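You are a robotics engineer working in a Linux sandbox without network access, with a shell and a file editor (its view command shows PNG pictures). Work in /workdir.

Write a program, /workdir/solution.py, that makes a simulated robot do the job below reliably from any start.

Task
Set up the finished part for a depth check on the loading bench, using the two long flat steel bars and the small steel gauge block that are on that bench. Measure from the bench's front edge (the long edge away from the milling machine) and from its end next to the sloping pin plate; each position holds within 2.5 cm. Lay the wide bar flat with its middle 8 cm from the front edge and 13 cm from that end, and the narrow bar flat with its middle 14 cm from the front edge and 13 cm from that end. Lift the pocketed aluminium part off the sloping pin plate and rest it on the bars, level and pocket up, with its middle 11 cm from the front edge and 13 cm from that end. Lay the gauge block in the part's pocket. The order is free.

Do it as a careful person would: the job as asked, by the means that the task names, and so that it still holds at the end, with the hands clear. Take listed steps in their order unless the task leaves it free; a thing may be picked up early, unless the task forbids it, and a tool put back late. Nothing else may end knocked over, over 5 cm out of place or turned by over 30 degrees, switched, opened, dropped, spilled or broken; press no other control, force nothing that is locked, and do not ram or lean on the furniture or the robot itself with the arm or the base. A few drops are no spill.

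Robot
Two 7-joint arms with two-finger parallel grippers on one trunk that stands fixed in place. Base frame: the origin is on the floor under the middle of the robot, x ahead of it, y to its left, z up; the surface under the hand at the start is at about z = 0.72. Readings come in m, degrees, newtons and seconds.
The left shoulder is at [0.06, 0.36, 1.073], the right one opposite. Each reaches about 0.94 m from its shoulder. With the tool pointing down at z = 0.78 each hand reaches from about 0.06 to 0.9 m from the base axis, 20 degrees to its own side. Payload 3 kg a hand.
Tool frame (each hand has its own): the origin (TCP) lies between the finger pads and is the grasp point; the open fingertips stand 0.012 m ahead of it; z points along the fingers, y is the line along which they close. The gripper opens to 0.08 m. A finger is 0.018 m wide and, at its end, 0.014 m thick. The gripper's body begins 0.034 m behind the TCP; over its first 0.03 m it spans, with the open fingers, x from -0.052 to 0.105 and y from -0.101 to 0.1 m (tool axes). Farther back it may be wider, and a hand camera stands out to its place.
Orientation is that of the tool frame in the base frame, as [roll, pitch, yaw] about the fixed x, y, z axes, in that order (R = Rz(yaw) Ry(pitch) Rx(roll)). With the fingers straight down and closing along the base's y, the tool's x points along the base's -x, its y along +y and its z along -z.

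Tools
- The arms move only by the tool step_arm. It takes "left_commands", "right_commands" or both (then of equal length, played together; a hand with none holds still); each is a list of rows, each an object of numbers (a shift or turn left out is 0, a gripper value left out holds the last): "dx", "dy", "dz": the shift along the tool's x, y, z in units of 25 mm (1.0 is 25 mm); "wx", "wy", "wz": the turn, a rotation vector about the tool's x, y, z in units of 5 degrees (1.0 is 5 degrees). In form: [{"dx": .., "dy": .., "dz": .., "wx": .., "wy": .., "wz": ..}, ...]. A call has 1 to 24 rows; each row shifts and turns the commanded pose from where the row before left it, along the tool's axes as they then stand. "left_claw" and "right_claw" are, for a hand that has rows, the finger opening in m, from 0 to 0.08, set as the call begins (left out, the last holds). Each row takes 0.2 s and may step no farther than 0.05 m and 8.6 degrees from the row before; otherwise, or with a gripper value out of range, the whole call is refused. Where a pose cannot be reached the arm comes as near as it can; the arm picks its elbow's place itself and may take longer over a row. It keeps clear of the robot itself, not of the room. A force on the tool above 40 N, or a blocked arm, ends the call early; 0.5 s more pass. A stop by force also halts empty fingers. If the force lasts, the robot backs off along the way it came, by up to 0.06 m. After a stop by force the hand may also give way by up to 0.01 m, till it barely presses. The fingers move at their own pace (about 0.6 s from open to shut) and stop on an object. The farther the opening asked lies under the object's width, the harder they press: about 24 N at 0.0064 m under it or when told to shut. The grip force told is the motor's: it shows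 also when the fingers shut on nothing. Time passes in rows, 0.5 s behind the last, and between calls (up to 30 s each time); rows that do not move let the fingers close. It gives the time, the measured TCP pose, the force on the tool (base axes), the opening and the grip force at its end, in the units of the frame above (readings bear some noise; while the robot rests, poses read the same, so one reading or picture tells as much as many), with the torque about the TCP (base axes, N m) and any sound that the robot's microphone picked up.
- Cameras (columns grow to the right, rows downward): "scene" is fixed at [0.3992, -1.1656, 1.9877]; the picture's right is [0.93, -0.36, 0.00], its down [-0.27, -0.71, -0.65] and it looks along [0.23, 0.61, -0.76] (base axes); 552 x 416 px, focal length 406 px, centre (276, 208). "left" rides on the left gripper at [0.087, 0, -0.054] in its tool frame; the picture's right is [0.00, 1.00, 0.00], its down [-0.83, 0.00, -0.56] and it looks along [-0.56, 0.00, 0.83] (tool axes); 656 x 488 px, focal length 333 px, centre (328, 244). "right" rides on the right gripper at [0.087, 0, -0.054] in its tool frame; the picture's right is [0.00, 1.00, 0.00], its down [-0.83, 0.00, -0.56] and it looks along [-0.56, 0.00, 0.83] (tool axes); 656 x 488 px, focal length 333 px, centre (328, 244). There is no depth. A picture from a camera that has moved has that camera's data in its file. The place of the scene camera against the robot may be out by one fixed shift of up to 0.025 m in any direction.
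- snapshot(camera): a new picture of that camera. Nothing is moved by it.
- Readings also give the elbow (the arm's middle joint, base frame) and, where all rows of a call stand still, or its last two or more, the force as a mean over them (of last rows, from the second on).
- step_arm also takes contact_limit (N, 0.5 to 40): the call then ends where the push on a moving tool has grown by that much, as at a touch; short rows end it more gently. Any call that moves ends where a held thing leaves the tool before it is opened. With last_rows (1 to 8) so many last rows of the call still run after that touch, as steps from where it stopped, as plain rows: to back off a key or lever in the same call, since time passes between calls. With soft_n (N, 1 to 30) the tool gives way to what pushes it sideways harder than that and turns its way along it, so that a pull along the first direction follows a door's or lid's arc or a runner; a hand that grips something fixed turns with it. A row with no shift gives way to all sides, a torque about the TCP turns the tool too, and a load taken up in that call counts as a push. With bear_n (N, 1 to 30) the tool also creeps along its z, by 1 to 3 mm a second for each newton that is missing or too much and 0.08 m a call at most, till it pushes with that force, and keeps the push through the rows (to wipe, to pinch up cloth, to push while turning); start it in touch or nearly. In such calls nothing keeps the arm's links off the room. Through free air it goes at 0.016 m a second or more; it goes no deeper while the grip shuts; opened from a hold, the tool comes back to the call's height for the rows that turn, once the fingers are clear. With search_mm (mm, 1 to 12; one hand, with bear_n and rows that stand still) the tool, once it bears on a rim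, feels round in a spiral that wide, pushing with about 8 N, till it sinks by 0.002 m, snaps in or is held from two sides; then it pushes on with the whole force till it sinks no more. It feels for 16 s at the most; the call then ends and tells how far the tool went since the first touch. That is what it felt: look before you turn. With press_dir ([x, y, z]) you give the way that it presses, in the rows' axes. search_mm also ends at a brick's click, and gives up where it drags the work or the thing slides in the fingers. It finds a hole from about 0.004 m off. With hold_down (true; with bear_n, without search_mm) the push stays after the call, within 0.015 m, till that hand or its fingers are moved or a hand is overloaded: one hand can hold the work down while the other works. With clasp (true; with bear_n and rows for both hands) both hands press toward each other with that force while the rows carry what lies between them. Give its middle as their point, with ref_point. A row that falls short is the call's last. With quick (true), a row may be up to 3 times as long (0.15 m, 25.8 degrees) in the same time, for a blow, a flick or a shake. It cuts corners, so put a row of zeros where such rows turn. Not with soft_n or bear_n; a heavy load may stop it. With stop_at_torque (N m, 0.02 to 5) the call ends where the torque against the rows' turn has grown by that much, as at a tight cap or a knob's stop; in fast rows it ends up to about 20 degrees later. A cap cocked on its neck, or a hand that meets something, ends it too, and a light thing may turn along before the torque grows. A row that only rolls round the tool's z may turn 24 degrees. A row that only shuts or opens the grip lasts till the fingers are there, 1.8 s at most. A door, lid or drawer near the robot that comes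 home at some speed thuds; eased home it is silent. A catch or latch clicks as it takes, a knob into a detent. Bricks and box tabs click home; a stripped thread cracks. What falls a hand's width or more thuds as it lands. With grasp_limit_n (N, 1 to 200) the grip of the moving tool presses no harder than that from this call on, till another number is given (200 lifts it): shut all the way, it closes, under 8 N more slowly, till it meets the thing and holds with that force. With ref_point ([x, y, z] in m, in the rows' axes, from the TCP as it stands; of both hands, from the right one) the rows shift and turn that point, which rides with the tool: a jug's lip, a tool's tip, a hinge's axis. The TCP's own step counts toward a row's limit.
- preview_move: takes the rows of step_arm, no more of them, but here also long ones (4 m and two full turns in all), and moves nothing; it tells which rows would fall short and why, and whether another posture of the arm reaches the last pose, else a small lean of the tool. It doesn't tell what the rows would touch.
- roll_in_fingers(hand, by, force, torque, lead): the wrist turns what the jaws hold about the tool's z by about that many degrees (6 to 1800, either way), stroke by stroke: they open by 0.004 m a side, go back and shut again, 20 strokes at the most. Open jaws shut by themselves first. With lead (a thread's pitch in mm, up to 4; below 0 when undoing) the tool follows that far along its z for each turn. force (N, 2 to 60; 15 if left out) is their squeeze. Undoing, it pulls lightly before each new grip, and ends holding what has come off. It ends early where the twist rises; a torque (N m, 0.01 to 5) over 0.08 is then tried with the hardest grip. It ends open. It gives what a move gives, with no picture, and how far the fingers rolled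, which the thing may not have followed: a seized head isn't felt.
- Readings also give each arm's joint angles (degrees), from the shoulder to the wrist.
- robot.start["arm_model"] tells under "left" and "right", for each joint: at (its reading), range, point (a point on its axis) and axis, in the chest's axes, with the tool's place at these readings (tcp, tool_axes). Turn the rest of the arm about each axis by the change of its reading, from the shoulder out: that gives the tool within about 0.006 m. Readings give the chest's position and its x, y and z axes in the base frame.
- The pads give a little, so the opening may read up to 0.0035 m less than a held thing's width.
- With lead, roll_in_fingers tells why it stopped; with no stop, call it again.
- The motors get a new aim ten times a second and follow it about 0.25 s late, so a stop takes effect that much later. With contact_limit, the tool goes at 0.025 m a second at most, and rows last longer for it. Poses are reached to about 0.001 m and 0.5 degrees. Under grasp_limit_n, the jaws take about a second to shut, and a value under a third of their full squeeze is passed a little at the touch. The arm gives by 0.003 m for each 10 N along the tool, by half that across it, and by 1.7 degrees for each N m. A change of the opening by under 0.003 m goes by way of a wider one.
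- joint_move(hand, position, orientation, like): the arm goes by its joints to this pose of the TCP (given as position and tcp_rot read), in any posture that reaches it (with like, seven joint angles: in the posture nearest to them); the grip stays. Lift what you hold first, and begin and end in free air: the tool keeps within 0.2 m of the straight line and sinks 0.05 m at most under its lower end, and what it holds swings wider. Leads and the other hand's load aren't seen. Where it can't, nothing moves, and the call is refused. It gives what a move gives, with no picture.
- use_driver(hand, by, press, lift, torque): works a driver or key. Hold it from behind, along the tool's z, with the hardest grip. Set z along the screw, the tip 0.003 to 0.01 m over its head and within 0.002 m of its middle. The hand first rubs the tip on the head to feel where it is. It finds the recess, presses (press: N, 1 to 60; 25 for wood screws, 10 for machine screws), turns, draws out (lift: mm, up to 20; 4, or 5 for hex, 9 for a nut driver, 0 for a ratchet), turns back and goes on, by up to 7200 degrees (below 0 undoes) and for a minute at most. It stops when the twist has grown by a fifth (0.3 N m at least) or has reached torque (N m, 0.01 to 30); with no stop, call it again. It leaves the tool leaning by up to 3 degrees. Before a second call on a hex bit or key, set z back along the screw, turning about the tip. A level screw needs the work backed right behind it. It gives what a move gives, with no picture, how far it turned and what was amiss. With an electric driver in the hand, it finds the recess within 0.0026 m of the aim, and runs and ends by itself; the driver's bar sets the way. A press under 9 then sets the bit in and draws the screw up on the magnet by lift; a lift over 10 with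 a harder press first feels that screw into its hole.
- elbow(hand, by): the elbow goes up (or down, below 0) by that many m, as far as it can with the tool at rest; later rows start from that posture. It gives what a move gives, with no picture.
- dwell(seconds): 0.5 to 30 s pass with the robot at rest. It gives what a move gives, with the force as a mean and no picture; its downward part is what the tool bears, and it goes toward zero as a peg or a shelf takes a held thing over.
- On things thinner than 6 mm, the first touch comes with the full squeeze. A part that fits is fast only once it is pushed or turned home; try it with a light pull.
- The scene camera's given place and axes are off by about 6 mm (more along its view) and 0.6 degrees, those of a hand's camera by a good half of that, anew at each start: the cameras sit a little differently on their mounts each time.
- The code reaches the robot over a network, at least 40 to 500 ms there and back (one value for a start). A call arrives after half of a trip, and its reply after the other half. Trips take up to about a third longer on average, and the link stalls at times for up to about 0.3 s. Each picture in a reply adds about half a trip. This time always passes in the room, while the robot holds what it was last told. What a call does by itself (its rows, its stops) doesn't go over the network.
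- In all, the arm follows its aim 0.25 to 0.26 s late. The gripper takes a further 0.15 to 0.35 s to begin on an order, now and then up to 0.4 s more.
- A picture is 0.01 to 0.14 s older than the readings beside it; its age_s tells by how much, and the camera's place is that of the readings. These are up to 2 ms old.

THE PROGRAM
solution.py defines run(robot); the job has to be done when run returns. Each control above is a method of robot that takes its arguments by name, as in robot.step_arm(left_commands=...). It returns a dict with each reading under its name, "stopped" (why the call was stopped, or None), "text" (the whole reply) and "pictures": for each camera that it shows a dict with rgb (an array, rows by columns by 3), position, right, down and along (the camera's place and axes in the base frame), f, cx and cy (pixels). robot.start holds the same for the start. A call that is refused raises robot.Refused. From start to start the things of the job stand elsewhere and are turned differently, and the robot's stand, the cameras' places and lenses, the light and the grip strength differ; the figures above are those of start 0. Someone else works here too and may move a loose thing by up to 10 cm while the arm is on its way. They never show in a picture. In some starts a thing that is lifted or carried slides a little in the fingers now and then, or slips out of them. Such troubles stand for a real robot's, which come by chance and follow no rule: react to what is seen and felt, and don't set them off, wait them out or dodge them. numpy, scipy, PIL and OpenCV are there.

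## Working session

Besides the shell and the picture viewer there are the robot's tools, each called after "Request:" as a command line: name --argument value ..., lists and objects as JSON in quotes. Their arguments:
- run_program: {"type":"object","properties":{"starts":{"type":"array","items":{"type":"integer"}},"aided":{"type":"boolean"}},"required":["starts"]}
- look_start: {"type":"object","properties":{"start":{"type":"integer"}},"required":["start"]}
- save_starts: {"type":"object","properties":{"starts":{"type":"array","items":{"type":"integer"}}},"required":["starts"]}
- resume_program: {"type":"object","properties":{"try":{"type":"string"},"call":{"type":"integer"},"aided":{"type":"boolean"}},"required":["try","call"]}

Start 0 reads:
time_s: 0.0
left_position: [0.4802, 0.2136, 1.2347]
left_tcp_rot: [-180.0, 0.0, 180.0]
left_contact_force: [-0.4, 0.1, 0.5]
left_ft_torque: [-0.04, -0.02, 0.03]
left_opening: 0.0801
left_grasp_force: 0.1
left_joint angles: [8.1, -20.8, 9.1, 116.2, 3.2, 84.4, 16.3]
left_elbow: [0.0211, 0.3558, 1.394]
right_position: [0.5514, -0.2299, 1.2058]
right_tcp_rot: [180.0, 0.0, 180.0]
right_contact_force: [0.3, 0.2, 0.5]
right_ft_torque: [0.03, 0.02, 0.01]
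right_opening: 0.0801
right_grasp_force: 0.0
right_joint angles: [8.9, -9.7, 5.4, 109.7, 0.9, 80.0, 14.1]
right_elbow: [0.0875, -0.3498, 1.3965]
chest position: [-0.0001, 0.0001, 1.073]
chest axes: [[1.0, -0.0002, 0.0], [0.0002, 1.0, 0.0], [0.0, 0.0, 1.0]]
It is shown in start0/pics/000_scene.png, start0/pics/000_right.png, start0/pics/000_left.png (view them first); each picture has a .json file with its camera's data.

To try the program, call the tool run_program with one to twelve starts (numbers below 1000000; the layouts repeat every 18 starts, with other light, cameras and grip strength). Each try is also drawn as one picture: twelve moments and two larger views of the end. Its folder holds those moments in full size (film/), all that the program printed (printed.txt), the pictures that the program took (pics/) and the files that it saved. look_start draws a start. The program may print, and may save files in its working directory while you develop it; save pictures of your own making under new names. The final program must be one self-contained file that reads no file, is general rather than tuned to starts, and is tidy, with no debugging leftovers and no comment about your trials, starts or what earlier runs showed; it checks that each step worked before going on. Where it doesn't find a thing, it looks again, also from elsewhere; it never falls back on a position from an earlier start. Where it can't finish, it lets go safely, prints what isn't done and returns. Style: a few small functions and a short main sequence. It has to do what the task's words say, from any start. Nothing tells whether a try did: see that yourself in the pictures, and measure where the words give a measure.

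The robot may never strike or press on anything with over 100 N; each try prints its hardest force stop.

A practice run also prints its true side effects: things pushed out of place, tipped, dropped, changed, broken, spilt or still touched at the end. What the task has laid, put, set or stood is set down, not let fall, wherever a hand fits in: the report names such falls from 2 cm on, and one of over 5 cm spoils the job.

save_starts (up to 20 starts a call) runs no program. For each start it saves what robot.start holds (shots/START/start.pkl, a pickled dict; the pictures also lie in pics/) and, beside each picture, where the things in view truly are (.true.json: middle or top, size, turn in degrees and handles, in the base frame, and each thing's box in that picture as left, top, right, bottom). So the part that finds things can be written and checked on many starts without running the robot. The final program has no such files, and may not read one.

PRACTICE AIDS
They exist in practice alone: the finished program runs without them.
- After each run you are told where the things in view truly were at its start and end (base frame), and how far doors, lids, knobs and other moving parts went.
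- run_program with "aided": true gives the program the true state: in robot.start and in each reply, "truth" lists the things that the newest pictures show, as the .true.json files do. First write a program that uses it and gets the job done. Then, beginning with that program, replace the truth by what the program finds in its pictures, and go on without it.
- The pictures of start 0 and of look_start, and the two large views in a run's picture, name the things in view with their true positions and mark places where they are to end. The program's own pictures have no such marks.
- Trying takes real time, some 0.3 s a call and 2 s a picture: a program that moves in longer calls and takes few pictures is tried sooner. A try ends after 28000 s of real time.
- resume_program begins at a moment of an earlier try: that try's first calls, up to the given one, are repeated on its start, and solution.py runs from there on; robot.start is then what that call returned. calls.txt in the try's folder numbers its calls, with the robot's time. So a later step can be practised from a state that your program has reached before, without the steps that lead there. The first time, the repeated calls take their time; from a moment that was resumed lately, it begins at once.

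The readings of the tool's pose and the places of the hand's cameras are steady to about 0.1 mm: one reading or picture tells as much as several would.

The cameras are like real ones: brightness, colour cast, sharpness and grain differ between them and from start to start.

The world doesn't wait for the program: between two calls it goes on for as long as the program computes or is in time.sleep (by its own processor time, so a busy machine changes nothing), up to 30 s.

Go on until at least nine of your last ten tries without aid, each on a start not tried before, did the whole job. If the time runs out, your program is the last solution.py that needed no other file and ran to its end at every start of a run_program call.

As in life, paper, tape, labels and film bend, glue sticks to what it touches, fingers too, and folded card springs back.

```bash
cd /workdir; ls -laR . | head -50; for f in start0/pics/*.json; do echo $f; cat $f; echo; done; nproc; python3 -V; pip list 2>/dev/null | head -50
```

```text
.:
total 16
drwxr-xr-x  4 agent agent 4096 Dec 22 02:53 .
drwxr-xr-x 22 root  root  4096 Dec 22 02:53 ..
drwxr-xr-x  2 agent agent 4096 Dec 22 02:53 pics
drwxr-xr-x  3 agent agent 4096 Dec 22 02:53 start0

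./pics:
total 8
drwxr-xr-x 2 agent agent 4096 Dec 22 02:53 .
drwxr-xr-x 4 agent agent 4096 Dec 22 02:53 ..

./start0:
total 12
drwxr-xr-x 3 agent agent 4096 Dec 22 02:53 .
drwxr-xr-x 4 agent agent 4096 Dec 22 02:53 ..
drwxr-xr-x 2 agent agent 4096 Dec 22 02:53 pics

./start0/pics:
total 1048
drwxr-xr-x 2 agent agent   4096 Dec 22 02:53 .
drwxr-xr-x 3 agent agent   4096 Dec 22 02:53 ..
-rw-r--r-- 1 agent agent    194 Jan  1  1970 000_left.json
-rw-r--r-- 1 agent agent 382347 Jan  1  1970 000_left.png
-rw-r--r-- 1 agent agent    195 Jan  1  1970 000_right.json
-rw-r--r-- 1 agent agent 336853 Jan  1  1970 000_right.png
-rw-r--r-- 1 agent agent    197 Jan  1  1970 000_scene.json
-rw-r--r-- 1 agent agent 325569 Jan  1  1970 000_scene.png
start0/pics/000_left.json
{"position": [0.3927, 0.2129, 1.2887], "right": [-0.0004, 1.0, 0.0008], "down": [0.826, -0.0001, 0.5638], "along": [0.5638, 0.0009, -0.826], "f": 332.8, "cx": 328.0, "cy": 244.0, "age_s": 0.104}
start0/pics/000_right.json
{"position": [0.4642, -0.229, 1.2598], "right": [-0.0006, 1.0, 0.001], "down": [0.8261, -0.0001, 0.5635], "along": [0.5635, 0.0011, -0.8261], "f": 332.8, "cx": 328.0, "cy": 244.0, "age_s": 0.099}
start0/pics/000_scene.json
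{"position": [0.3992, -1.1656, 1.9877], "right": [0.9342, -0.3568, 0.0], "down": [-0.2699, -0.7067, -0.654], "along": [0.2334, 0.611, -0.7565], "f": 406.0, "cx": 276.0, "cy": 208.0, "age_s": 0.082}
2
Python 3.13.15
```

View /workdir/start0/pics/000_scene.png

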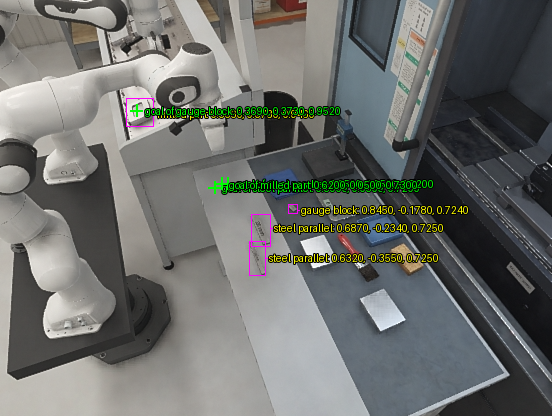

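View /workdir/start0/pics/000_right.png

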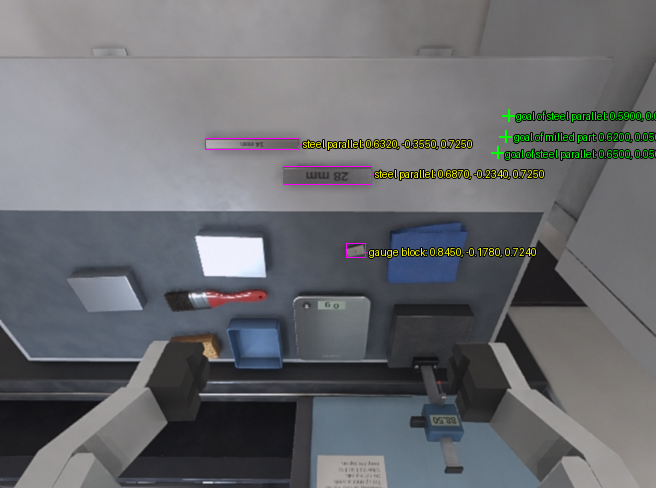

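View /workdir/start0/pics/000_left.png

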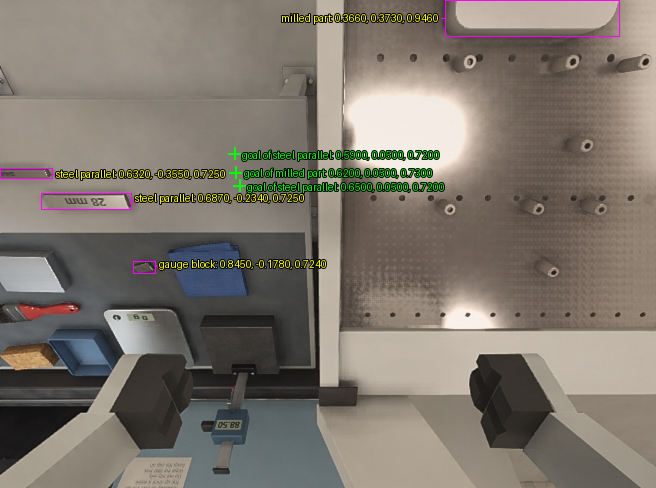

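Request:
save_starts --starts '[0,1,2,3,4,5,6,7,8,9,10,11,12,13,14,15,16,17]'

```text
shots/0: start.pkl, pics/000_scene.true.json, pics/000_right.true.json, pics/000_left.true.json
shots/1: start.pkl, pics/000_scene.true.json, pics/000_right.true.json, pics/000_left.true.json
shots/2: start.pkl, pics/000_scene.true.json, pics/000_right.true.json, pics/000_left.true.json
shots/3: start.pkl, pics/000_scene.true.json, pics/000_right.true.json, pics/000_left.true.json
shots/4: start.pkl, pics/000_scene.true.json, pics/000_right.true.json, pics/000_left.true.json
shots/5: start.pkl, pics/000_scene.true.json, pics/000_right.true.json, pics/000_left.true.json
shots/6: start.pkl, pics/000_scene.true.json, pics/000_right.true.json, pics/000_left.true.json
shots/7: start.pkl, pics/000_scene.true.json, pics/000_right.true.json, pics/000_left.true.json
shots/8: start.pkl, pics/000_scene.true.json, pics/000_right.true.json, pics/000_left.true.json
shots/9: start.pkl, pics/000_scene.true.json, pics/000_right.true.json, pics/000_left.true.json
shots/10: start.pkl, pics/000_scene.true.json, pics/000_right.true.json, pics/000_left.true.json
shots/11: start.pkl, pics/000_scene.true.json, pics/000_right.true.json, pics/000_left.true.json
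shots/12: start.pkl, pics/000_scene.true.json, pics/000_right.true.json, pics/000_left.true.json
shots/13: start.pkl, pics/000_scene.true.json, pics/000_right.true.json, pics/000_left.true.json
shots/14: start.pkl, pics/000_scene.true.json, pics/000_right.true.json, pics/000_left.true.json
shots/15: start.pkl, pics/000_scene.true.json, pics/000_right.true.json, pics/000_left.true.json
shots/16: start.pkl, pics/000_scene.true.json, pics/000_right.true.json, pics/000_left.true.json
shots/17: start.pkl, pics/000_scene.true.json, pics/000_right.true.json, pics/000_left.true.json
```

```bash
cd /workdir; ls shots/0 shots/0/pics; cat shots/0/pics/*.true.json; python3 -c "
import pickle
s=pickle.load(open('shots/0/start.pkl','rb'))
for k,v in s.items():
    if k=='pictures':
        for c,p in v.items(): print(c,{a:(b if a!='rgb' else b.shape) for a,b in p.items()})
    else: print(k,':',v)
import cv2, scipy, numpy; print(cv2.__version__, scipy.__version__, numpy.__version__)
"
```

```text
shots/0:
pics
start.pkl

shots/0/pics:
000_left.json
000_left.png
000_left.true.json
000_right.json
000_right.png
000_right.true.json
000_scene.json
000_scene.png
000_scene.true.json
{"time_s": 0.0, "things": [{"name": "steel parallel", "centre": [0.687, -0.234, 0.725], "size": [0.15, 0.028, 0.01], "yaw": -90.0, "tilt": 0, "foot_top_z": [0.72, 0.73], "box": [41, 193, 131, 209]}, {"name": "loading bench top", "top": [0.86, -0.42, 0.72], "size": [1.16, 0.66], "yaw": -90.0}, {"name": "steel parallel", "centre": [0.632, -0.355, 0.725], "size": [0.15, 0.014, 0.01], "yaw": -90.0, "tilt": 0, "foot_top_z": [0.72, 0.73], "box": [0, 168, 52, 178]}, {"name": "milled part", "centre": [0.366, 0.373, 0.946], "size": [0.125, 0.096, 0.025], "yaw": -90.0, "tilt": 14, "foot_top_z": [0.922, 0.97], "box": [445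, 0, 619, 36]}, {"name": "gauge block", "centre": [0.845, -0.178, 0.724], "size": [0.02, 0.035, 0.009], "yaw": -164.0, "tilt": 0, "foot_top_z": [0.72, 0.729], "box": [133, 261, 155, 273]}]}{"time_s": 0.0, "things": [{"name": "steel parallel", "centre": [0.687, -0.234, 0.725], "size": [0.15, 0.028, 0.01], "yaw": -90.0, "tilt": 0, "foot_top_z": [0.72, 0.73], "box": [283, 166, 371, 184]}, {"name": "loading bench top", "top": [0.86, -0.42, 0.72], "size": [1.16, 0.66], "yaw": -90.0}, {"name": "steel parallel", "centre": [0.632, -0.355, 0.725], "size": [0.15, 0.014, 0.01], "yaw": -90.0, "tilt": 0, "foot_top_z": [0.72, 0.73], "box": [205, 138, 299, 149]}, {"name": "milled part", "centre": [0.366, 0.373, 0.946], "size": [0.125, 0.096, 0.025], "yaw": -90.0, "tilt": 14, "foot_top_z": [0.922, 0.97]}, {"name": "gauge block", "centre": [0.845, -0.178, 0.724], "size": [0.02, 0.035, 0.009], "yaw": -164.0, "tilt": 0, "foot_top_z": [0.72, 0.729], "box": [346, 243, 365, 257]}]}{"time_s": 0.0, "things": [{"name": "steel parallel", "centre": [0.687, -0.234, 0.725], "size": [0.15, 0.028, 0.01], "yaw": -90.0, "tilt": 0, "foot_top_z": [0.72, 0.73], "box": [251, 214, 270, 246]}, {"name": "loading bench top", "top": [0.86, -0.42, 0.72], "size": [1.16, 0.66], "yaw": -90.0}, {"name": "steel parallel", "centre": [0.632, -0.355, 0.725], "size": [0.15, 0.014, 0.01], "yaw": -90.0, "tilt": 0, "foot_top_z": [0.72, 0.73], "box": [249, 241, 265, 275]}, {"name": "milled part", "centre": [0.366, 0.373, 0.946], "size": [0.125, 0.096, 0.025], "yaw": -90.0, "tilt": 14, "foot_top_z": [0.922, 0.97], "box": [126, 98, 153, 126]}, {"name": "gauge block", "centre": [0.845, -0.178, 0.724], "size": [0.02, 0.035, 0.009], "yaw": -164.0, "tilt": 0, "foot_top_z": [0.72, 0.729], "box": [288, 204, 297, 213]}]}stopped : None
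text : time_s: 0.0
left_position: [0.4802, 0.2136, 1.2347]
left_tcp_rot: [-180.0, 0.0, 180.0]
left_contact_force: [-0.4, 0.1, 0.5]
left_ft_torque: [-0.04, -0.02, 0.03]
left_opening: 0.0801
left_grasp_force: 0.1
left_joint angles: [8.1, -20.8, 9.1, 116.2, 3.2, 84.4, 16.3]
left_elbow: [0.0211, 0.3558, 1.394]
right_position: [0.5514, -0.2299, 1.2058]
right_tcp_rot: [180.0, 0.0, 180.0]
right_contact_force: [0.3, 0.2, 0.5]
right_ft_torque: [0.03, 0.02, 0.01]
right_opening: 0.0801
right_grasp_force: 0.0
right_joint angles: [8.9, -9.7, 5.4, 109.7, 0.9, 80.0, 14.1]
right_elbow: [0.0875, -0.3498, 1.3965]
chest position: [-0.0001, 0.0001, 1.073]
chest axes: [[1.0, -0.0002, 0.0], [0.0002, 1.0, 0.0], [0.0, 0.0, 1.0]]
time_s : 0.0
left_position : [0.4802, 0.2136, 1.2347]
left_tcp_rot : [-180.0, 0.0, 180.0]
left_contact_force : [-0.4, 0.1, 0.5]
left_ft_torque : [-0.04, -0.02, 0.03]
left_opening : 0.0801
left_grasp_force : 0.1
left_joint angles : [8.1, -20.8, 9.1, 116.2, 3.2, 84.4, 16.3]
left_elbow : [0.0211, 0.3558, 1.394]
right_position : [0.5514, -0.2299, 1.2058]
right_tcp_rot : [180.0, 0.0, 180.0]
right_contact_force : [0.3, 0.2, 0.5]
right_ft_torque : [0.03, 0.02, 0.01]
right_opening : 0.0801
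right_grasp_force : 0.0
right_joint angles : [8.9, -9.7, 5.4, 109.7, 0.9, 80.0, 14.1]
right_elbow : [0.0875, -0.3498, 1.3965]
chest position : [-0.0001, 0.0001, 1.073]
chest axes : [[1.0, -0.0002, 0.0], [0.0002, 1.0, 0.0], [0.0, 0.0, 1.0]]
scene {'position': array([ 0.3992, -1.1656,  1.9877]), 'right': array([ 0.9342, -0.3568,  0.    ]), 'down': array([-0.2699, -0.7067, -0.654 ]), 'along': array([ 0.2334,  0.611 , -0.7565]), 'f': 406.0, 'cx': 276.0, 'cy': 208.0, 'age_s': 0.082, 'rgb': (416, 552, 3)}
right {'position': array([ 0.4642, -0.229 ,  1.2598]), 'right': array([-6.e-04,  1.e+00,  1.e-03]), 'down': array([ 8.261e-01, -1.000e-04,  5.635e-01]), 'along': array([ 0.5635,  0.0011, -0.8261]), 'f': 332.8, 'cx': 328.0, 'cy': 244.0, 'age_s': 0.099, 'rgb': (488, 656, 3)}
left {'position': array([0.3927, 0.2129, 1.2887]), 'right': array([-4.e-04,  1.e+00,  8.e-04]), 'down': array([ 8.260e-01, -1.000e-04,  5.638e-01]), 'along': array([ 0.5638,  0.0009, -0.826 ]), 'f': 332.8, 'cx': 328.0, 'cy': 244.0, 'age_s': 0.104, 'rgb': (488, 656, 3)}
arm_model : {'left': {'at': [8.08, -20.84, 9.09, 116.22, 3.24, 84.38, 16.25], 'range': [[-164.0, 164.0], [-99.0, 99.0], [-164.0, 164.0], [6.0, 174.0], [-164.0, 164.0], [-33.0, 179.0], [-209.0, 119.0]], 'point': [[0.06, 0.36, 0.0], [0.06, 0.36, 0.0], [-0.0513, 0.3758, 0.2953], [0.0223, 0.3522, 0.3243], [0.3956, 0.2384, 0.3687], [0.3956, 0.2384, 0.3687], [0.48, 0.2138, 0.2617]], 'axis': [[0.0, 0.0, -1.0], [0.1406, 0.9901, 0.0], [0.3522, -0.05, -0.9346], [0.2849, 0.9569, 0.0562], [-0.9554, 0.2787, 0.0978], [0.2801, 0.96, 0.0], [-0.0001, 0.0001, 1.0]], 'slides': [False, False, False, False, False, False, False], 'tcp': [0.48, 0.2138, 0.1617], 'tool_axes': [[-1.0, 0.0002, -0.0001], [0.0002, 1.0, -0.0001], [0.0001, -0.0001, -1.0]]}, 'right': {'at':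 [8.9, -9.75, 5.43, 109.7, 0.93, 80.0, 14.09], 'range': [[-164.0, 164.0], [-99.0, 99.0], [-164.0, 164.0], [6.0, 174.0], [-164.0, 164.0], [-33.0, 179.0], [-209.0, 119.0]], 'point': [[0.06, -0.36, 0.0], [0.06, -0.36, 0.0], [0.0071, -0.3683, 0.3114], [0.0859, -0.348, 0.3253], [0.4663, -0.2512, 0.3399], [0.4663, -0.2512, 0.3399], [0.5516, -0.2298, 0.2329]], 'axis': [[0.0, 0.0, 1.0], [-0.1547, 0.988, 0.0], [-0.1673, -0.0262, 0.9856], [-0.2461, 0.9691, -0.016], [0.9552, 0.2397, -0.1736], [-0.2434, 0.9699, 0.0], [0.0, 0.0001, -1.0]], 'slides': [False, False, False, False, False, False, False], 'tcp': [0.5516, -0.2298, 0.1329], 'tool_axes': [[-1.0, 0.0001, 0.0], [0.0001, 1.0, 0.0001], [0.0, 0.0001, -1.0]]}}
4.12.0 1.16.1 2.3.5
```

```bash
cd /workdir; mkdir -p v; python3 -c "
import pickle, json, numpy as np
from PIL import Image
for cam in ['scene','right','left']:
  for g in range(2):
    ims=[Image.open(f'shots/{i}/pics/000_{cam}.png') for i in range(g*9,g*9+9)]
    w=max(i.size[0] for i in ims);h=max(i.size[1] for i in ims)
    M=Image.new('RGB',(w*3,h*3))
    for k,im in enumerate(ims): M.paste(im,((k%3)*w,(k//3)*h))
    M.save(f'v/m_{cam}{g}.png')
for i in range(18):
    s=pickle.load(open(f'shots/{i}/start.pkl','rb'))
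    print(i, s['left_position'], s['right_position'], s['chest position'] if 'chest position' in s else '')
    seen={}
    for cam in ['scene','right','left']:
        t=json.load(open(f'shots/{i}/pics/000_{cam}.true.json'))
        if cam=='scene': print('   ',json.dumps(t))
"
```

```text
0 [0.4802, 0.2136, 1.2347] [0.5514, -0.2299, 1.2058] [-0.0001, 0.0001, 1.073]
    {"time_s": 0.0, "things": [{"name": "steel parallel", "centre": [0.687, -0.234, 0.725], "size": [0.15, 0.028, 0.01], "yaw": -90.0, "tilt": 0, "foot_top_z": [0.72, 0.73], "box": [251, 214, 270, 246]}, {"name": "loading bench top", "top": [0.86, -0.42, 0.72], "size": [1.16, 0.66], "yaw": -90.0}, {"name": "steel parallel", "centre": [0.632, -0.355, 0.725], "size": [0.15, 0.014, 0.01], "yaw": -90.0, "tilt": 0, "foot_top_z": [0.72, 0.73], "box": [249, 241, 265, 275]}, {"name": "milled part", "centre": [0.366, 0.373, 0.946], "size": [0.125, 0.096, 0.025], "yaw": -90.0, "tilt": 14, "foot_top_z": [0.922, 0.97], "box": [126, 98, 153, 126]}, {"name": "gauge block", "centre": [0.845, -0.178, 0.724], "size": [0.02, 0.035, 0.009], "yaw": -164.0, "tilt": 0, "foot_top_z": [0.72, 0.729], "box": [288, 204, 297, 213]}]}
1 [0.5073, 0.1731, 1.1849] [0.514, -0.2333, 1.2014] [-0.0002, 0.0001, 1.0731]
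    {"time_s": 0.0, "things": [{"name": "steel parallel", "centre": [0.587, -0.291, 0.725], "size": [0.15, 0.028, 0.01], "yaw": -90.0, "tilt": 0, "foot_top_z": [0.72, 0.73], "box": [204, 222, 225, 255]}, {"name": "loading bench top", "top": [0.81, -0.47, 0.72], "size": [1.16, 0.66], "yaw": -90.0}, {"name": "steel parallel", "centre": [0.718, -0.325, 0.725], "size": [0.15, 0.014, 0.01], "yaw": -90.0, "tilt": 0, "foot_top_z": [0.72, 0.73], "box": [243, 217, 263, 249]}, {"name": "milled part", "centre": [0.316, 0.323, 0.946], "size": [0.125, 0.096, 0.025], "yaw": -90.0, "tilt": 14, "foot_top_z": [0.922, 0.97], "box": [76, 98, 106, 128]}, {"name": "gauge block", "centre": [0.775, -0.129, 0.724], "size": [0.02, 0.035, 0.009], "yaw": 7.0, "tilt": 0, "foot_top_z": [0.72, 0.729], "box": [243, 189, 252, 198]}]}
2 [0.5619, 0.2573, 1.1528] [0.5563, -0.264, 1.1525] [-0.0001, -0.0, 1.0731]
    {"time_s": 0.0, "things": [{"name": "steel parallel", "centre": [0.806, -0.069, 0.725], "size": [0.15, 0.028, 0.01], "yaw": -90.0, "tilt": 0, "foot_top_z": [0.72, 0.73], "box": [311, 245, 344, 275]}, {"name": "loading bench top", "top": [0.96, -0.42, 0.72], "size": [1.16, 0.66], "yaw": -90.0}, {"name": "steel parallel", "centre": [0.792, -0.374, 0.725], "size": [0.15, 0.014, 0.01], "yaw": -90.0, "tilt": 0, "foot_top_z": [0.72, 0.73], "box": [248, 295, 283, 327]}, {"name": "milled part", "centre": [0.466, 0.373, 0.946], "size": [0.125, 0.096, 0.025], "yaw": -90.0, "tilt": 14, "foot_top_z": [0.922, 0.97], "box": [313, 106, 350, 128]}, {"name": "gauge block", "centre": [0.722, -0.382, 0.724], "size": [0.02, 0.035, 0.009], "yaw": -96.0, "tilt": 0, "foot_top_z": [0.72, 0.729], "box": [242, 295, 254, 306]}]}
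3 [0.5486, 0.0622, 1.2543] [0.5018, -0.4411, 1.1694] [-0.0, -0.0, 1.0731]
    {"time_s": 0.0, "things": [{"name": "steel parallel", "centre": [0.595, -0.61, 0.725], "size": [0.15, 0.028, 0.01], "yaw": -135.0, "tilt": 0, "foot_top_z": [0.72, 0.73], "box": [148, 169, 162, 208]}, {"name": "loading bench top", "top": [0.523, -0.693, 0.72], "size": [1.16, 0.66], "yaw": -135.0}, {"name": "steel parallel", "centre": [0.4, -0.569, 0.725], "size": [0.15, 0.014, 0.01], "yaw": -135.0, "tilt": 0, "foot_top_z": [0.72, 0.73], "box": [192, 136, 203, 171]}, {"name": "milled part", "centre": [0.735, 0.218, 0.946], "size": [0.125, 0.096, 0.025], "yaw": -135.0, "tilt": 14, "foot_top_z": [0.922, 0.97], "box": [346, 297, 401, 356]}, {"name": "gauge block", "centre": [0.771, -0.631, 0.724], "size": [0.02, 0.035, 0.009], "yaw": 48.0, "tilt": 0, "foot_top_z": [0.72, 0.729], "box": [111, 221, 123, 229]}]}
4 [0.594, 0.2105, 1.1747] [0.5613, -0.2365, 1.2168] [-0.0, 0.0001, 1.073]
    {"time_s": 0.0, "things": [{"name": "steel parallel", "centre": [0.626, -0.315, 0.725], "size": [0.15, 0.028, 0.01], "yaw": -90.0, "tilt": 0, "foot_top_z": [0.72, 0.73], "box": [186, 184, 198, 219]}, {"name": "loading bench top", "top": [0.91, -0.47, 0.72], "size": [1.16, 0.66], "yaw": -90.0}, {"name": "steel parallel", "centre": [0.717, -0.2, 0.725], "size": [0.15, 0.014, 0.01], "yaw": -90.0, "tilt": 0, "foot_top_z": [0.72, 0.73], "box": [210, 159, 219, 190]}, {"name": "milled part", "centre": [0.416, 0.323, 0.946], "size": [0.125, 0.096, 0.025], "yaw": -90.0, "tilt": 14, "foot_top_z": [0.922, 0.97], "box": [104, 43, 124, 68]}, {"name": "gauge block", "centre": [0.698, -0.371, 0.724], "size": [0.02, 0.035, 0.009], "yaw": -172.0, "tilt": 0, "foot_top_z": [0.72, 0.729], "box": [210, 205, 219, 215]}]}
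5 [0.6114, 0.2877, 1.1974] [0.6013, -0.1815, 1.2087] [-0.0001, -0.0, 1.0729]
    {"time_s": 0.0, "things": [{"name": "steel parallel", "centre": [0.609, -0.389, 0.725], "size": [0.15, 0.028, 0.01], "yaw": -90.0, "tilt": 0, "foot_top_z": [0.72, 0.73], "box": [223, 226, 241, 253]}, {"name": "loading bench top", "top": [0.81, -0.42, 0.72], "size": [1.16, 0.66], "yaw": -90.0}, {"name": "steel parallel", "centre": [0.51, -0.253, 0.725], "size": [0.15, 0.014, 0.01], "yaw": -90.0, "tilt": 0, "foot_top_z": [0.72, 0.73], "box": [192, 213, 204, 236]}, {"name": "milled part", "centre": [0.316, 0.373, 0.946], "size": [0.125, 0.096, 0.025], "yaw": -90.0, "tilt": 14, "foot_top_z": [0.922, 0.97], "box": [107, 103, 132, 125]}, {"name": "gauge block", "centre": [0.808, -0.212, 0.724], "size": [0.02, 0.035, 0.009], "yaw": -113.0, "tilt": 0, "foot_top_z": [0.72, 0.729], "box": [263, 203, 271, 207]}]}
6 [0.6064, 0.1475, 1.2467] [0.515, -0.2979, 1.1691] [-0.0001, -0.0, 1.0729]
    {"time_s": 0.0, "things": [{"name": "steel parallel", "centre": [0.685, -0.46, 0.725], "size": [0.15, 0.028, 0.01], "yaw": -90.0, "tilt": 0, "foot_top_z": [0.72, 0.73], "box": [293, 248, 329, 274]}, {"name": "loading bench top", "top": [0.81, -0.47, 0.72], "size": [1.16, 0.66], "yaw": -90.0}, {"name": "steel parallel", "centre": [0.564, -0.206, 0.725], "size": [0.15, 0.014, 0.01], "yaw": -90.0, "tilt": 0, "foot_top_z": [0.72, 0.73], "box": [226, 237, 257, 260]}, {"name": "milled part", "centre": [0.316, 0.323, 0.946], "size": [0.125, 0.096, 0.025], "yaw": -90.0, "tilt": 14, "foot_top_z": [0.922, 0.97], "box": [68, 170, 107, 203]}, {"name": "gauge block", "centre": [0.596, -0.36, 0.724], "size": [0.02, 0.035, 0.009], "yaw": -139.0, "tilt": 0, "foot_top_z": [0.72, 0.729], "box": [272, 260, 281, 266]}]}
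7 [0.6598, 0.2006, 1.2057] [0.5021, -0.3102, 1.2012] [-0.0001, 0.0001, 1.0731]
    {"time_s": 0.0, "things": [{"name": "steel parallel", "centre": [0.475, -0.179, 0.725], "size": [0.15, 0.028, 0.01], "yaw": -90.0, "tilt": 0, "foot_top_z": [0.72, 0.73], "box": [140, 232, 159, 259]}, {"name": "loading bench top", "top": [0.81, -0.47, 0.72], "size": [1.16, 0.66], "yaw": -90.0}, {"name": "steel parallel", "centre": [0.671, -0.415, 0.725], "size": [0.15, 0.014, 0.01], "yaw": -90.0, "tilt": 0, "foot_top_z": [0.72, 0.73], "box": [218, 252, 241, 282]}, {"name": "milled part", "centre": [0.316, 0.323, 0.946], "size": [0.125, 0.096, 0.025], "yaw": -90.0, "tilt": 14, "foot_top_z": [0.922, 0.97], "box": [52, 130, 82, 155]}, {"name": "gauge block", "centre": [0.724, -0.381, 0.724], "size": [0.02, 0.035, 0.009], "yaw": -90.0, "tilt": 0, "foot_top_z": [0.72, 0.729], "box": [234, 252, 246, 260]}]}
8 [0.5563, 0.2136, 1.194] [0.6004, -0.1983, 1.2314] [0.0001, -0.0001, 1.073]
    {"time_s": 0.0, "things": [{"name": "steel parallel", "centre": [0.591, -0.064, 0.725], "size": [0.15, 0.028, 0.01], "yaw": -90.0, "tilt": 0, "foot_top_z": [0.72, 0.73], "box": [172, 145, 187, 174]}, {"name": "loading bench top", "top": [0.81, -0.47, 0.72], "size": [1.16, 0.66], "yaw": -90.0}, {"name": "steel parallel", "centre": [0.516, -0.329, 0.725], "size": [0.15, 0.014, 0.01], "yaw": -90.0, "tilt": 0, "foot_top_z": [0.72, 0.73], "box": [162, 198, 174, 235]}, {"name": "milled part", "centre": [0.316, 0.323, 0.946], "size": [0.125, 0.096, 0.025], "yaw": -90.0, "tilt": 14, "foot_top_z": [0.922, 0.97], "box": [61, 43, 91, 73]}, {"name": "gauge block", "centre": [0.64, -0.107, 0.724], "size": [0.02, 0.035, 0.009], "yaw": -53.0, "tilt": 0, "foot_top_z": [0.72, 0.729], "box": [189, 160, 201, 169]}]}
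9 [0.5919, 0.1967, 1.2229] [0.5978, -0.2427, 1.1722] [-0.0001, -0.0, 1.0729]
    {"time_s": 0.0, "things": [{"name": "steel parallel", "centre": [0.5, -0.158, 0.725], "size": [0.15, 0.028, 0.01], "yaw": -90.0, "tilt": 0, "foot_top_z": [0.72, 0.73], "box": [150, 171, 166, 202]}, {"name": "loading bench top", "top": [0.81, -0.47, 0.72], "size": [1.16, 0.66], "yaw": -90.0}, {"name": "steel parallel", "centre": [0.642, -0.181, 0.725], "size": [0.15, 0.014, 0.01], "yaw": -90.0, "tilt": 0, "foot_top_z": [0.72, 0.73], "box": [196, 168, 210, 197]}, {"name": "milled part", "centre": [0.316, 0.323, 0.946], "size": [0.125, 0.096, 0.025], "yaw": -90.0, "tilt": 14, "foot_top_z": [0.922, 0.97], "box": [62, 54, 92, 82]}, {"name": "gauge block", "centre": [0.593, -0.437, 0.724], "size": [0.02, 0.035, 0.009], "yaw": 19.0, "tilt": 0, "foot_top_z": [0.72, 0.729], "box": [198, 231, 211, 242]}]}
10 [0.5777, 0.2486, 1.1997] [0.623, -0.3131, 1.1749] [-0.0, -0.0, 1.073]
    {"time_s": 0.0, "things": [{"name": "steel parallel", "centre": [0.473, -0.293, 0.725], "size": [0.15, 0.028, 0.01], "yaw": -90.0, "tilt": 0, "foot_top_z": [0.72, 0.73], "box": [206, 260, 247, 293]}, {"name": "loading bench top", "top": [0.81, -0.47, 0.72], "size": [1.16, 0.66], "yaw": -90.0}, {"name": "steel parallel", "centre": [0.658, 0.01, 0.725], "size": [0.15, 0.014, 0.01], "yaw": -90.0, "tilt": 0, "foot_top_z": [0.72, 0.73], "box": [315, 241, 346, 269]}, {"name": "milled part", "centre": [0.316, 0.323, 0.946], "size": [0.125, 0.096, 0.025], "yaw": -90.0, "tilt": 14, "foot_top_z": [0.922, 0.97], "box": [298, 109, 337, 133]}, {"name": "gauge block", "centre": [0.828, -0.234, 0.724], "size": [0.02, 0.035, 0.009], "yaw": -77.0, "tilt": 0, "foot_top_z": [0.72, 0.729], "box": [316, 326, 330, 337]}]}
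11 [0.6212, 0.1879, 1.1576] [0.4776, -0.2798, 1.2347] [-0.0001, 0.0001, 1.073]
    {"time_s": 0.0, "things": [{"name": "steel parallel", "centre": [0.645, -0.212, 0.725], "size": [0.15, 0.028, 0.01], "yaw": -90.0, "tilt": 0, "foot_top_z": [0.72, 0.73], "box": [198, 213, 223, 246]}, {"name": "loading bench top", "top": [0.86, -0.47, 0.72], "size": [1.16, 0.66], "yaw": -90.0}, {"name": "steel parallel", "centre": [0.691, -0.29, 0.725], "size": [0.15, 0.014, 0.01], "yaw": -90.0, "tilt": 0, "foot_top_z": [0.72, 0.73], "box": [221, 223, 243, 257]}, {"name": "milled part", "centre": [0.366, 0.323, 0.946], "size": [0.125, 0.096, 0.025], "yaw": -90.0, "tilt": 14, "foot_top_z": [0.922, 0.97], "box": [58, 101, 92, 134]}, {"name": "gauge block", "centre": [0.912, -0.291, 0.724], "size": [0.02, 0.035, 0.009], "yaw": -151.0, "tilt": 0, "foot_top_z": [0.72, 0.729], "box": [284, 213, 295, 222]}]}
12 [0.5914, 0.2083, 1.2457] [0.5101, -0.175, 1.2244] [0.0001, 0.0, 1.0729]
    {"time_s": 0.0, "things": [{"name": "steel parallel", "centre": [0.641, -0.252, 0.725], "size": [0.15, 0.028, 0.01], "yaw": -90.0, "tilt": 0, "foot_top_z": [0.72, 0.73], "box": [225, 191, 233, 217]}, {"name": "loading bench top", "top": [0.86, -0.42, 0.72], "size": [1.16, 0.66], "yaw": -90.0}, {"name": "steel parallel", "centre": [0.553, -0.328, 0.725], "size": [0.15, 0.014, 0.01], "yaw": -90.0, "tilt": 0, "foot_top_z": [0.72, 0.73], "box": [203, 204, 208, 231]}, {"name": "milled part", "centre": [0.366, 0.373, 0.946], "size": [0.125, 0.096, 0.025], "yaw": -90.0, "tilt": 14, "foot_top_z": [0.922, 0.97], "box": [156, 82, 179, 100]}, {"name": "gauge block", "centre": [0.71, -0.23, 0.724], "size": [0.02, 0.035, 0.009], "yaw": -20.0, "tilt": 0, "foot_top_z": [0.72, 0.729], "box": [243, 196, 250, 203]}]}
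13 [0.5153, 0.2287, 1.1886] [0.4678, -0.248, 1.1928] [-0.0001, 0.0, 1.0731]
    {"time_s": 0.0, "things": [{"name": "steel parallel", "centre": [0.603, -0.528, 0.725], "size": [0.15, 0.028, 0.01], "yaw": -90.0, "tilt": 0, "foot_top_z": [0.72, 0.73], "box": [221, 250, 247, 288]}, {"name": "loading bench top", "top": [0.81, -0.42, 0.72], "size": [1.16, 0.66], "yaw": -90.0}, {"name": "steel parallel", "centre": [0.543, -0.121, 0.725], "size": [0.15, 0.014, 0.01], "yaw": -90.0, "tilt": 0, "foot_top_z": [0.72, 0.73], "box": [170, 182, 185, 210]}, {"name": "milled part", "centre": [0.316, 0.373, 0.946], "size": [0.125, 0.096, 0.025], "yaw": -90.0, "tilt": 14, "foot_top_z": [0.922, 0.97], "box": [62, 73, 93, 101]}, {"name": "gauge block", "centre": [0.873, -0.31, 0.724], "size": [0.02, 0.035, 0.009], "yaw": 55.0, "tilt": 0, "foot_top_z": [0.72, 0.729], "box": [283, 202, 295, 209]}]}
14 [0.636, 0.2655, 1.1462] [0.4997, -0.2088, 1.2367] [0.0001, -0.0, 1.073]
    {"time_s": 0.0, "things": [{"name": "steel parallel", "centre": [0.858, -0.285, 0.725], "size": [0.15, 0.028, 0.01], "yaw": -90.0, "tilt": 0, "foot_top_z": [0.72, 0.73], "box": [231, 203, 255, 235]}, {"name": "loading bench top", "top": [0.96, -0.42, 0.72], "size": [1.16, 0.66], "yaw": -90.0}, {"name": "steel parallel", "centre": [0.726, -0.247, 0.725], "size": [0.15, 0.014, 0.01], "yaw": -90.0, "tilt": 0, "foot_top_z": [0.72, 0.73], "box": [192, 207, 210, 238]}, {"name": "milled part", "centre": [0.466, 0.373, 0.946], "size": [0.125, 0.096, 0.025], "yaw": -90.0, "tilt": 14, "foot_top_z": [0.922, 0.97], "box": [58, 76, 91, 106]}, {"name": "gauge block", "centre": [0.726, -0.097, 0.724], "size": [0.02, 0.035, 0.009], "yaw": 164.0, "tilt": 0, "foot_top_z": [0.72, 0.729], "box": [184, 191, 190, 200]}]}
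15 [0.5983, 0.3342, 1.1639] [0.6357, -0.1706, 1.2252] [-0.0001, -0.0001, 1.0729]
    {"time_s": 0.0, "things": [{"name": "steel parallel", "centre": [0.576, -0.412, 0.725], "size": [0.15, 0.028, 0.01], "yaw": -90.0, "tilt": 0, "foot_top_z": [0.72, 0.73], "box": [186, 251, 206, 297]}, {"name": "loading bench top", "top": [0.86, -0.32, 0.72], "size": [1.16, 0.66], "yaw": -90.0}, {"name": "steel parallel", "centre": [0.688, -0.368, 0.725], "size": [0.15, 0.014, 0.01], "yaw": -90.0, "tilt": 0, "foot_top_z": [0.72, 0.73], "box": [225, 232, 242, 274]}, {"name": "milled part", "centre": [0.366, 0.473, 0.946], "size": [0.125, 0.096, 0.025], "yaw": -90.0, "tilt": 14, "foot_top_z": [0.922, 0.97], "box": [72, 44, 101, 74]}, {"name": "gauge block", "centre": [0.858, -0.267, 0.724], "size": [0.02, 0.035, 0.009], "yaw": 30.0, "tilt": 0, "foot_top_z": [0.72, 0.729], "box": [274, 210, 287, 221]}]}
16 [0.572, 0.2489, 1.1762] [0.6384, -0.201, 1.1987] [-0.0001, -0.0, 1.0731]
    {"time_s": 0.0, "things": [{"name": "steel parallel", "centre": [0.703, -0.18, 0.725], "size": [0.15, 0.028, 0.01], "yaw": -90.0, "tilt": 0, "foot_top_z": [0.72, 0.73], "box": [257, 177, 290, 209]}, {"name": "loading bench top", "top": [0.91, -0.37, 0.72], "size": [1.16, 0.66], "yaw": -90.0}, {"name": "steel parallel", "centre": [0.653, -0.255, 0.725], "size": [0.15, 0.014, 0.01], "yaw": -90.0, "tilt": 0, "foot_top_z": [0.72, 0.73], "box": [286, 171, 313, 200]}, {"name": "milled part", "centre": [0.416, 0.423, 0.946], "size": [0.125, 0.096, 0.025], "yaw": -90.0, "tilt": 14, "foot_top_z": [0.922, 0.97], "box": [199, 293, 267, 363]}, {"name": "gauge block", "centre": [0.752, -0.402, 0.724], "size": [0.02, 0.035, 0.009], "yaw": 90.0, "tilt": 0, "foot_top_z": [0.72, 0.729], "box": [291, 147, 302, 155]}]}
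17 [0.5897, 0.3466, 1.1508] [0.5032, -0.2244, 1.1968] [0.0001, 0.0001, 1.073]
    {"time_s": 0.0, "things": [{"name": "steel parallel", "centre": [0.601, -0.073, 0.725], "size": [0.15, 0.028, 0.01], "yaw": -90.0, "tilt": 0, "foot_top_z": [0.72, 0.73], "box": [165, 169, 184, 201]}, {"name": "loading bench top", "top": [0.86, -0.42, 0.72], "size": [1.16, 0.66], "yaw": -90.0}, {"name": "steel parallel", "centre": [0.715, -0.391, 0.725], "size": [0.15, 0.014, 0.01], "yaw": -90.0, "tilt": 0, "foot_top_z": [0.72, 0.73], "box": [227, 223, 247, 262]}, {"name": "milled part", "centre": [0.366, 0.373, 0.946], "size": [0.125, 0.096, 0.025], "yaw": -90.0, "tilt": 14, "foot_top_z": [0.922, 0.97], "box": [53, 59, 85, 91]}, {"name": "gauge block", "centre": [0.914, -0.258, 0.724], "size": [0.02, 0.035, 0.009], "yaw": 71.0, "tilt": 0, "foot_top_z": [0.72, 0.729], "box": [276, 193, 287, 199]}]}
```

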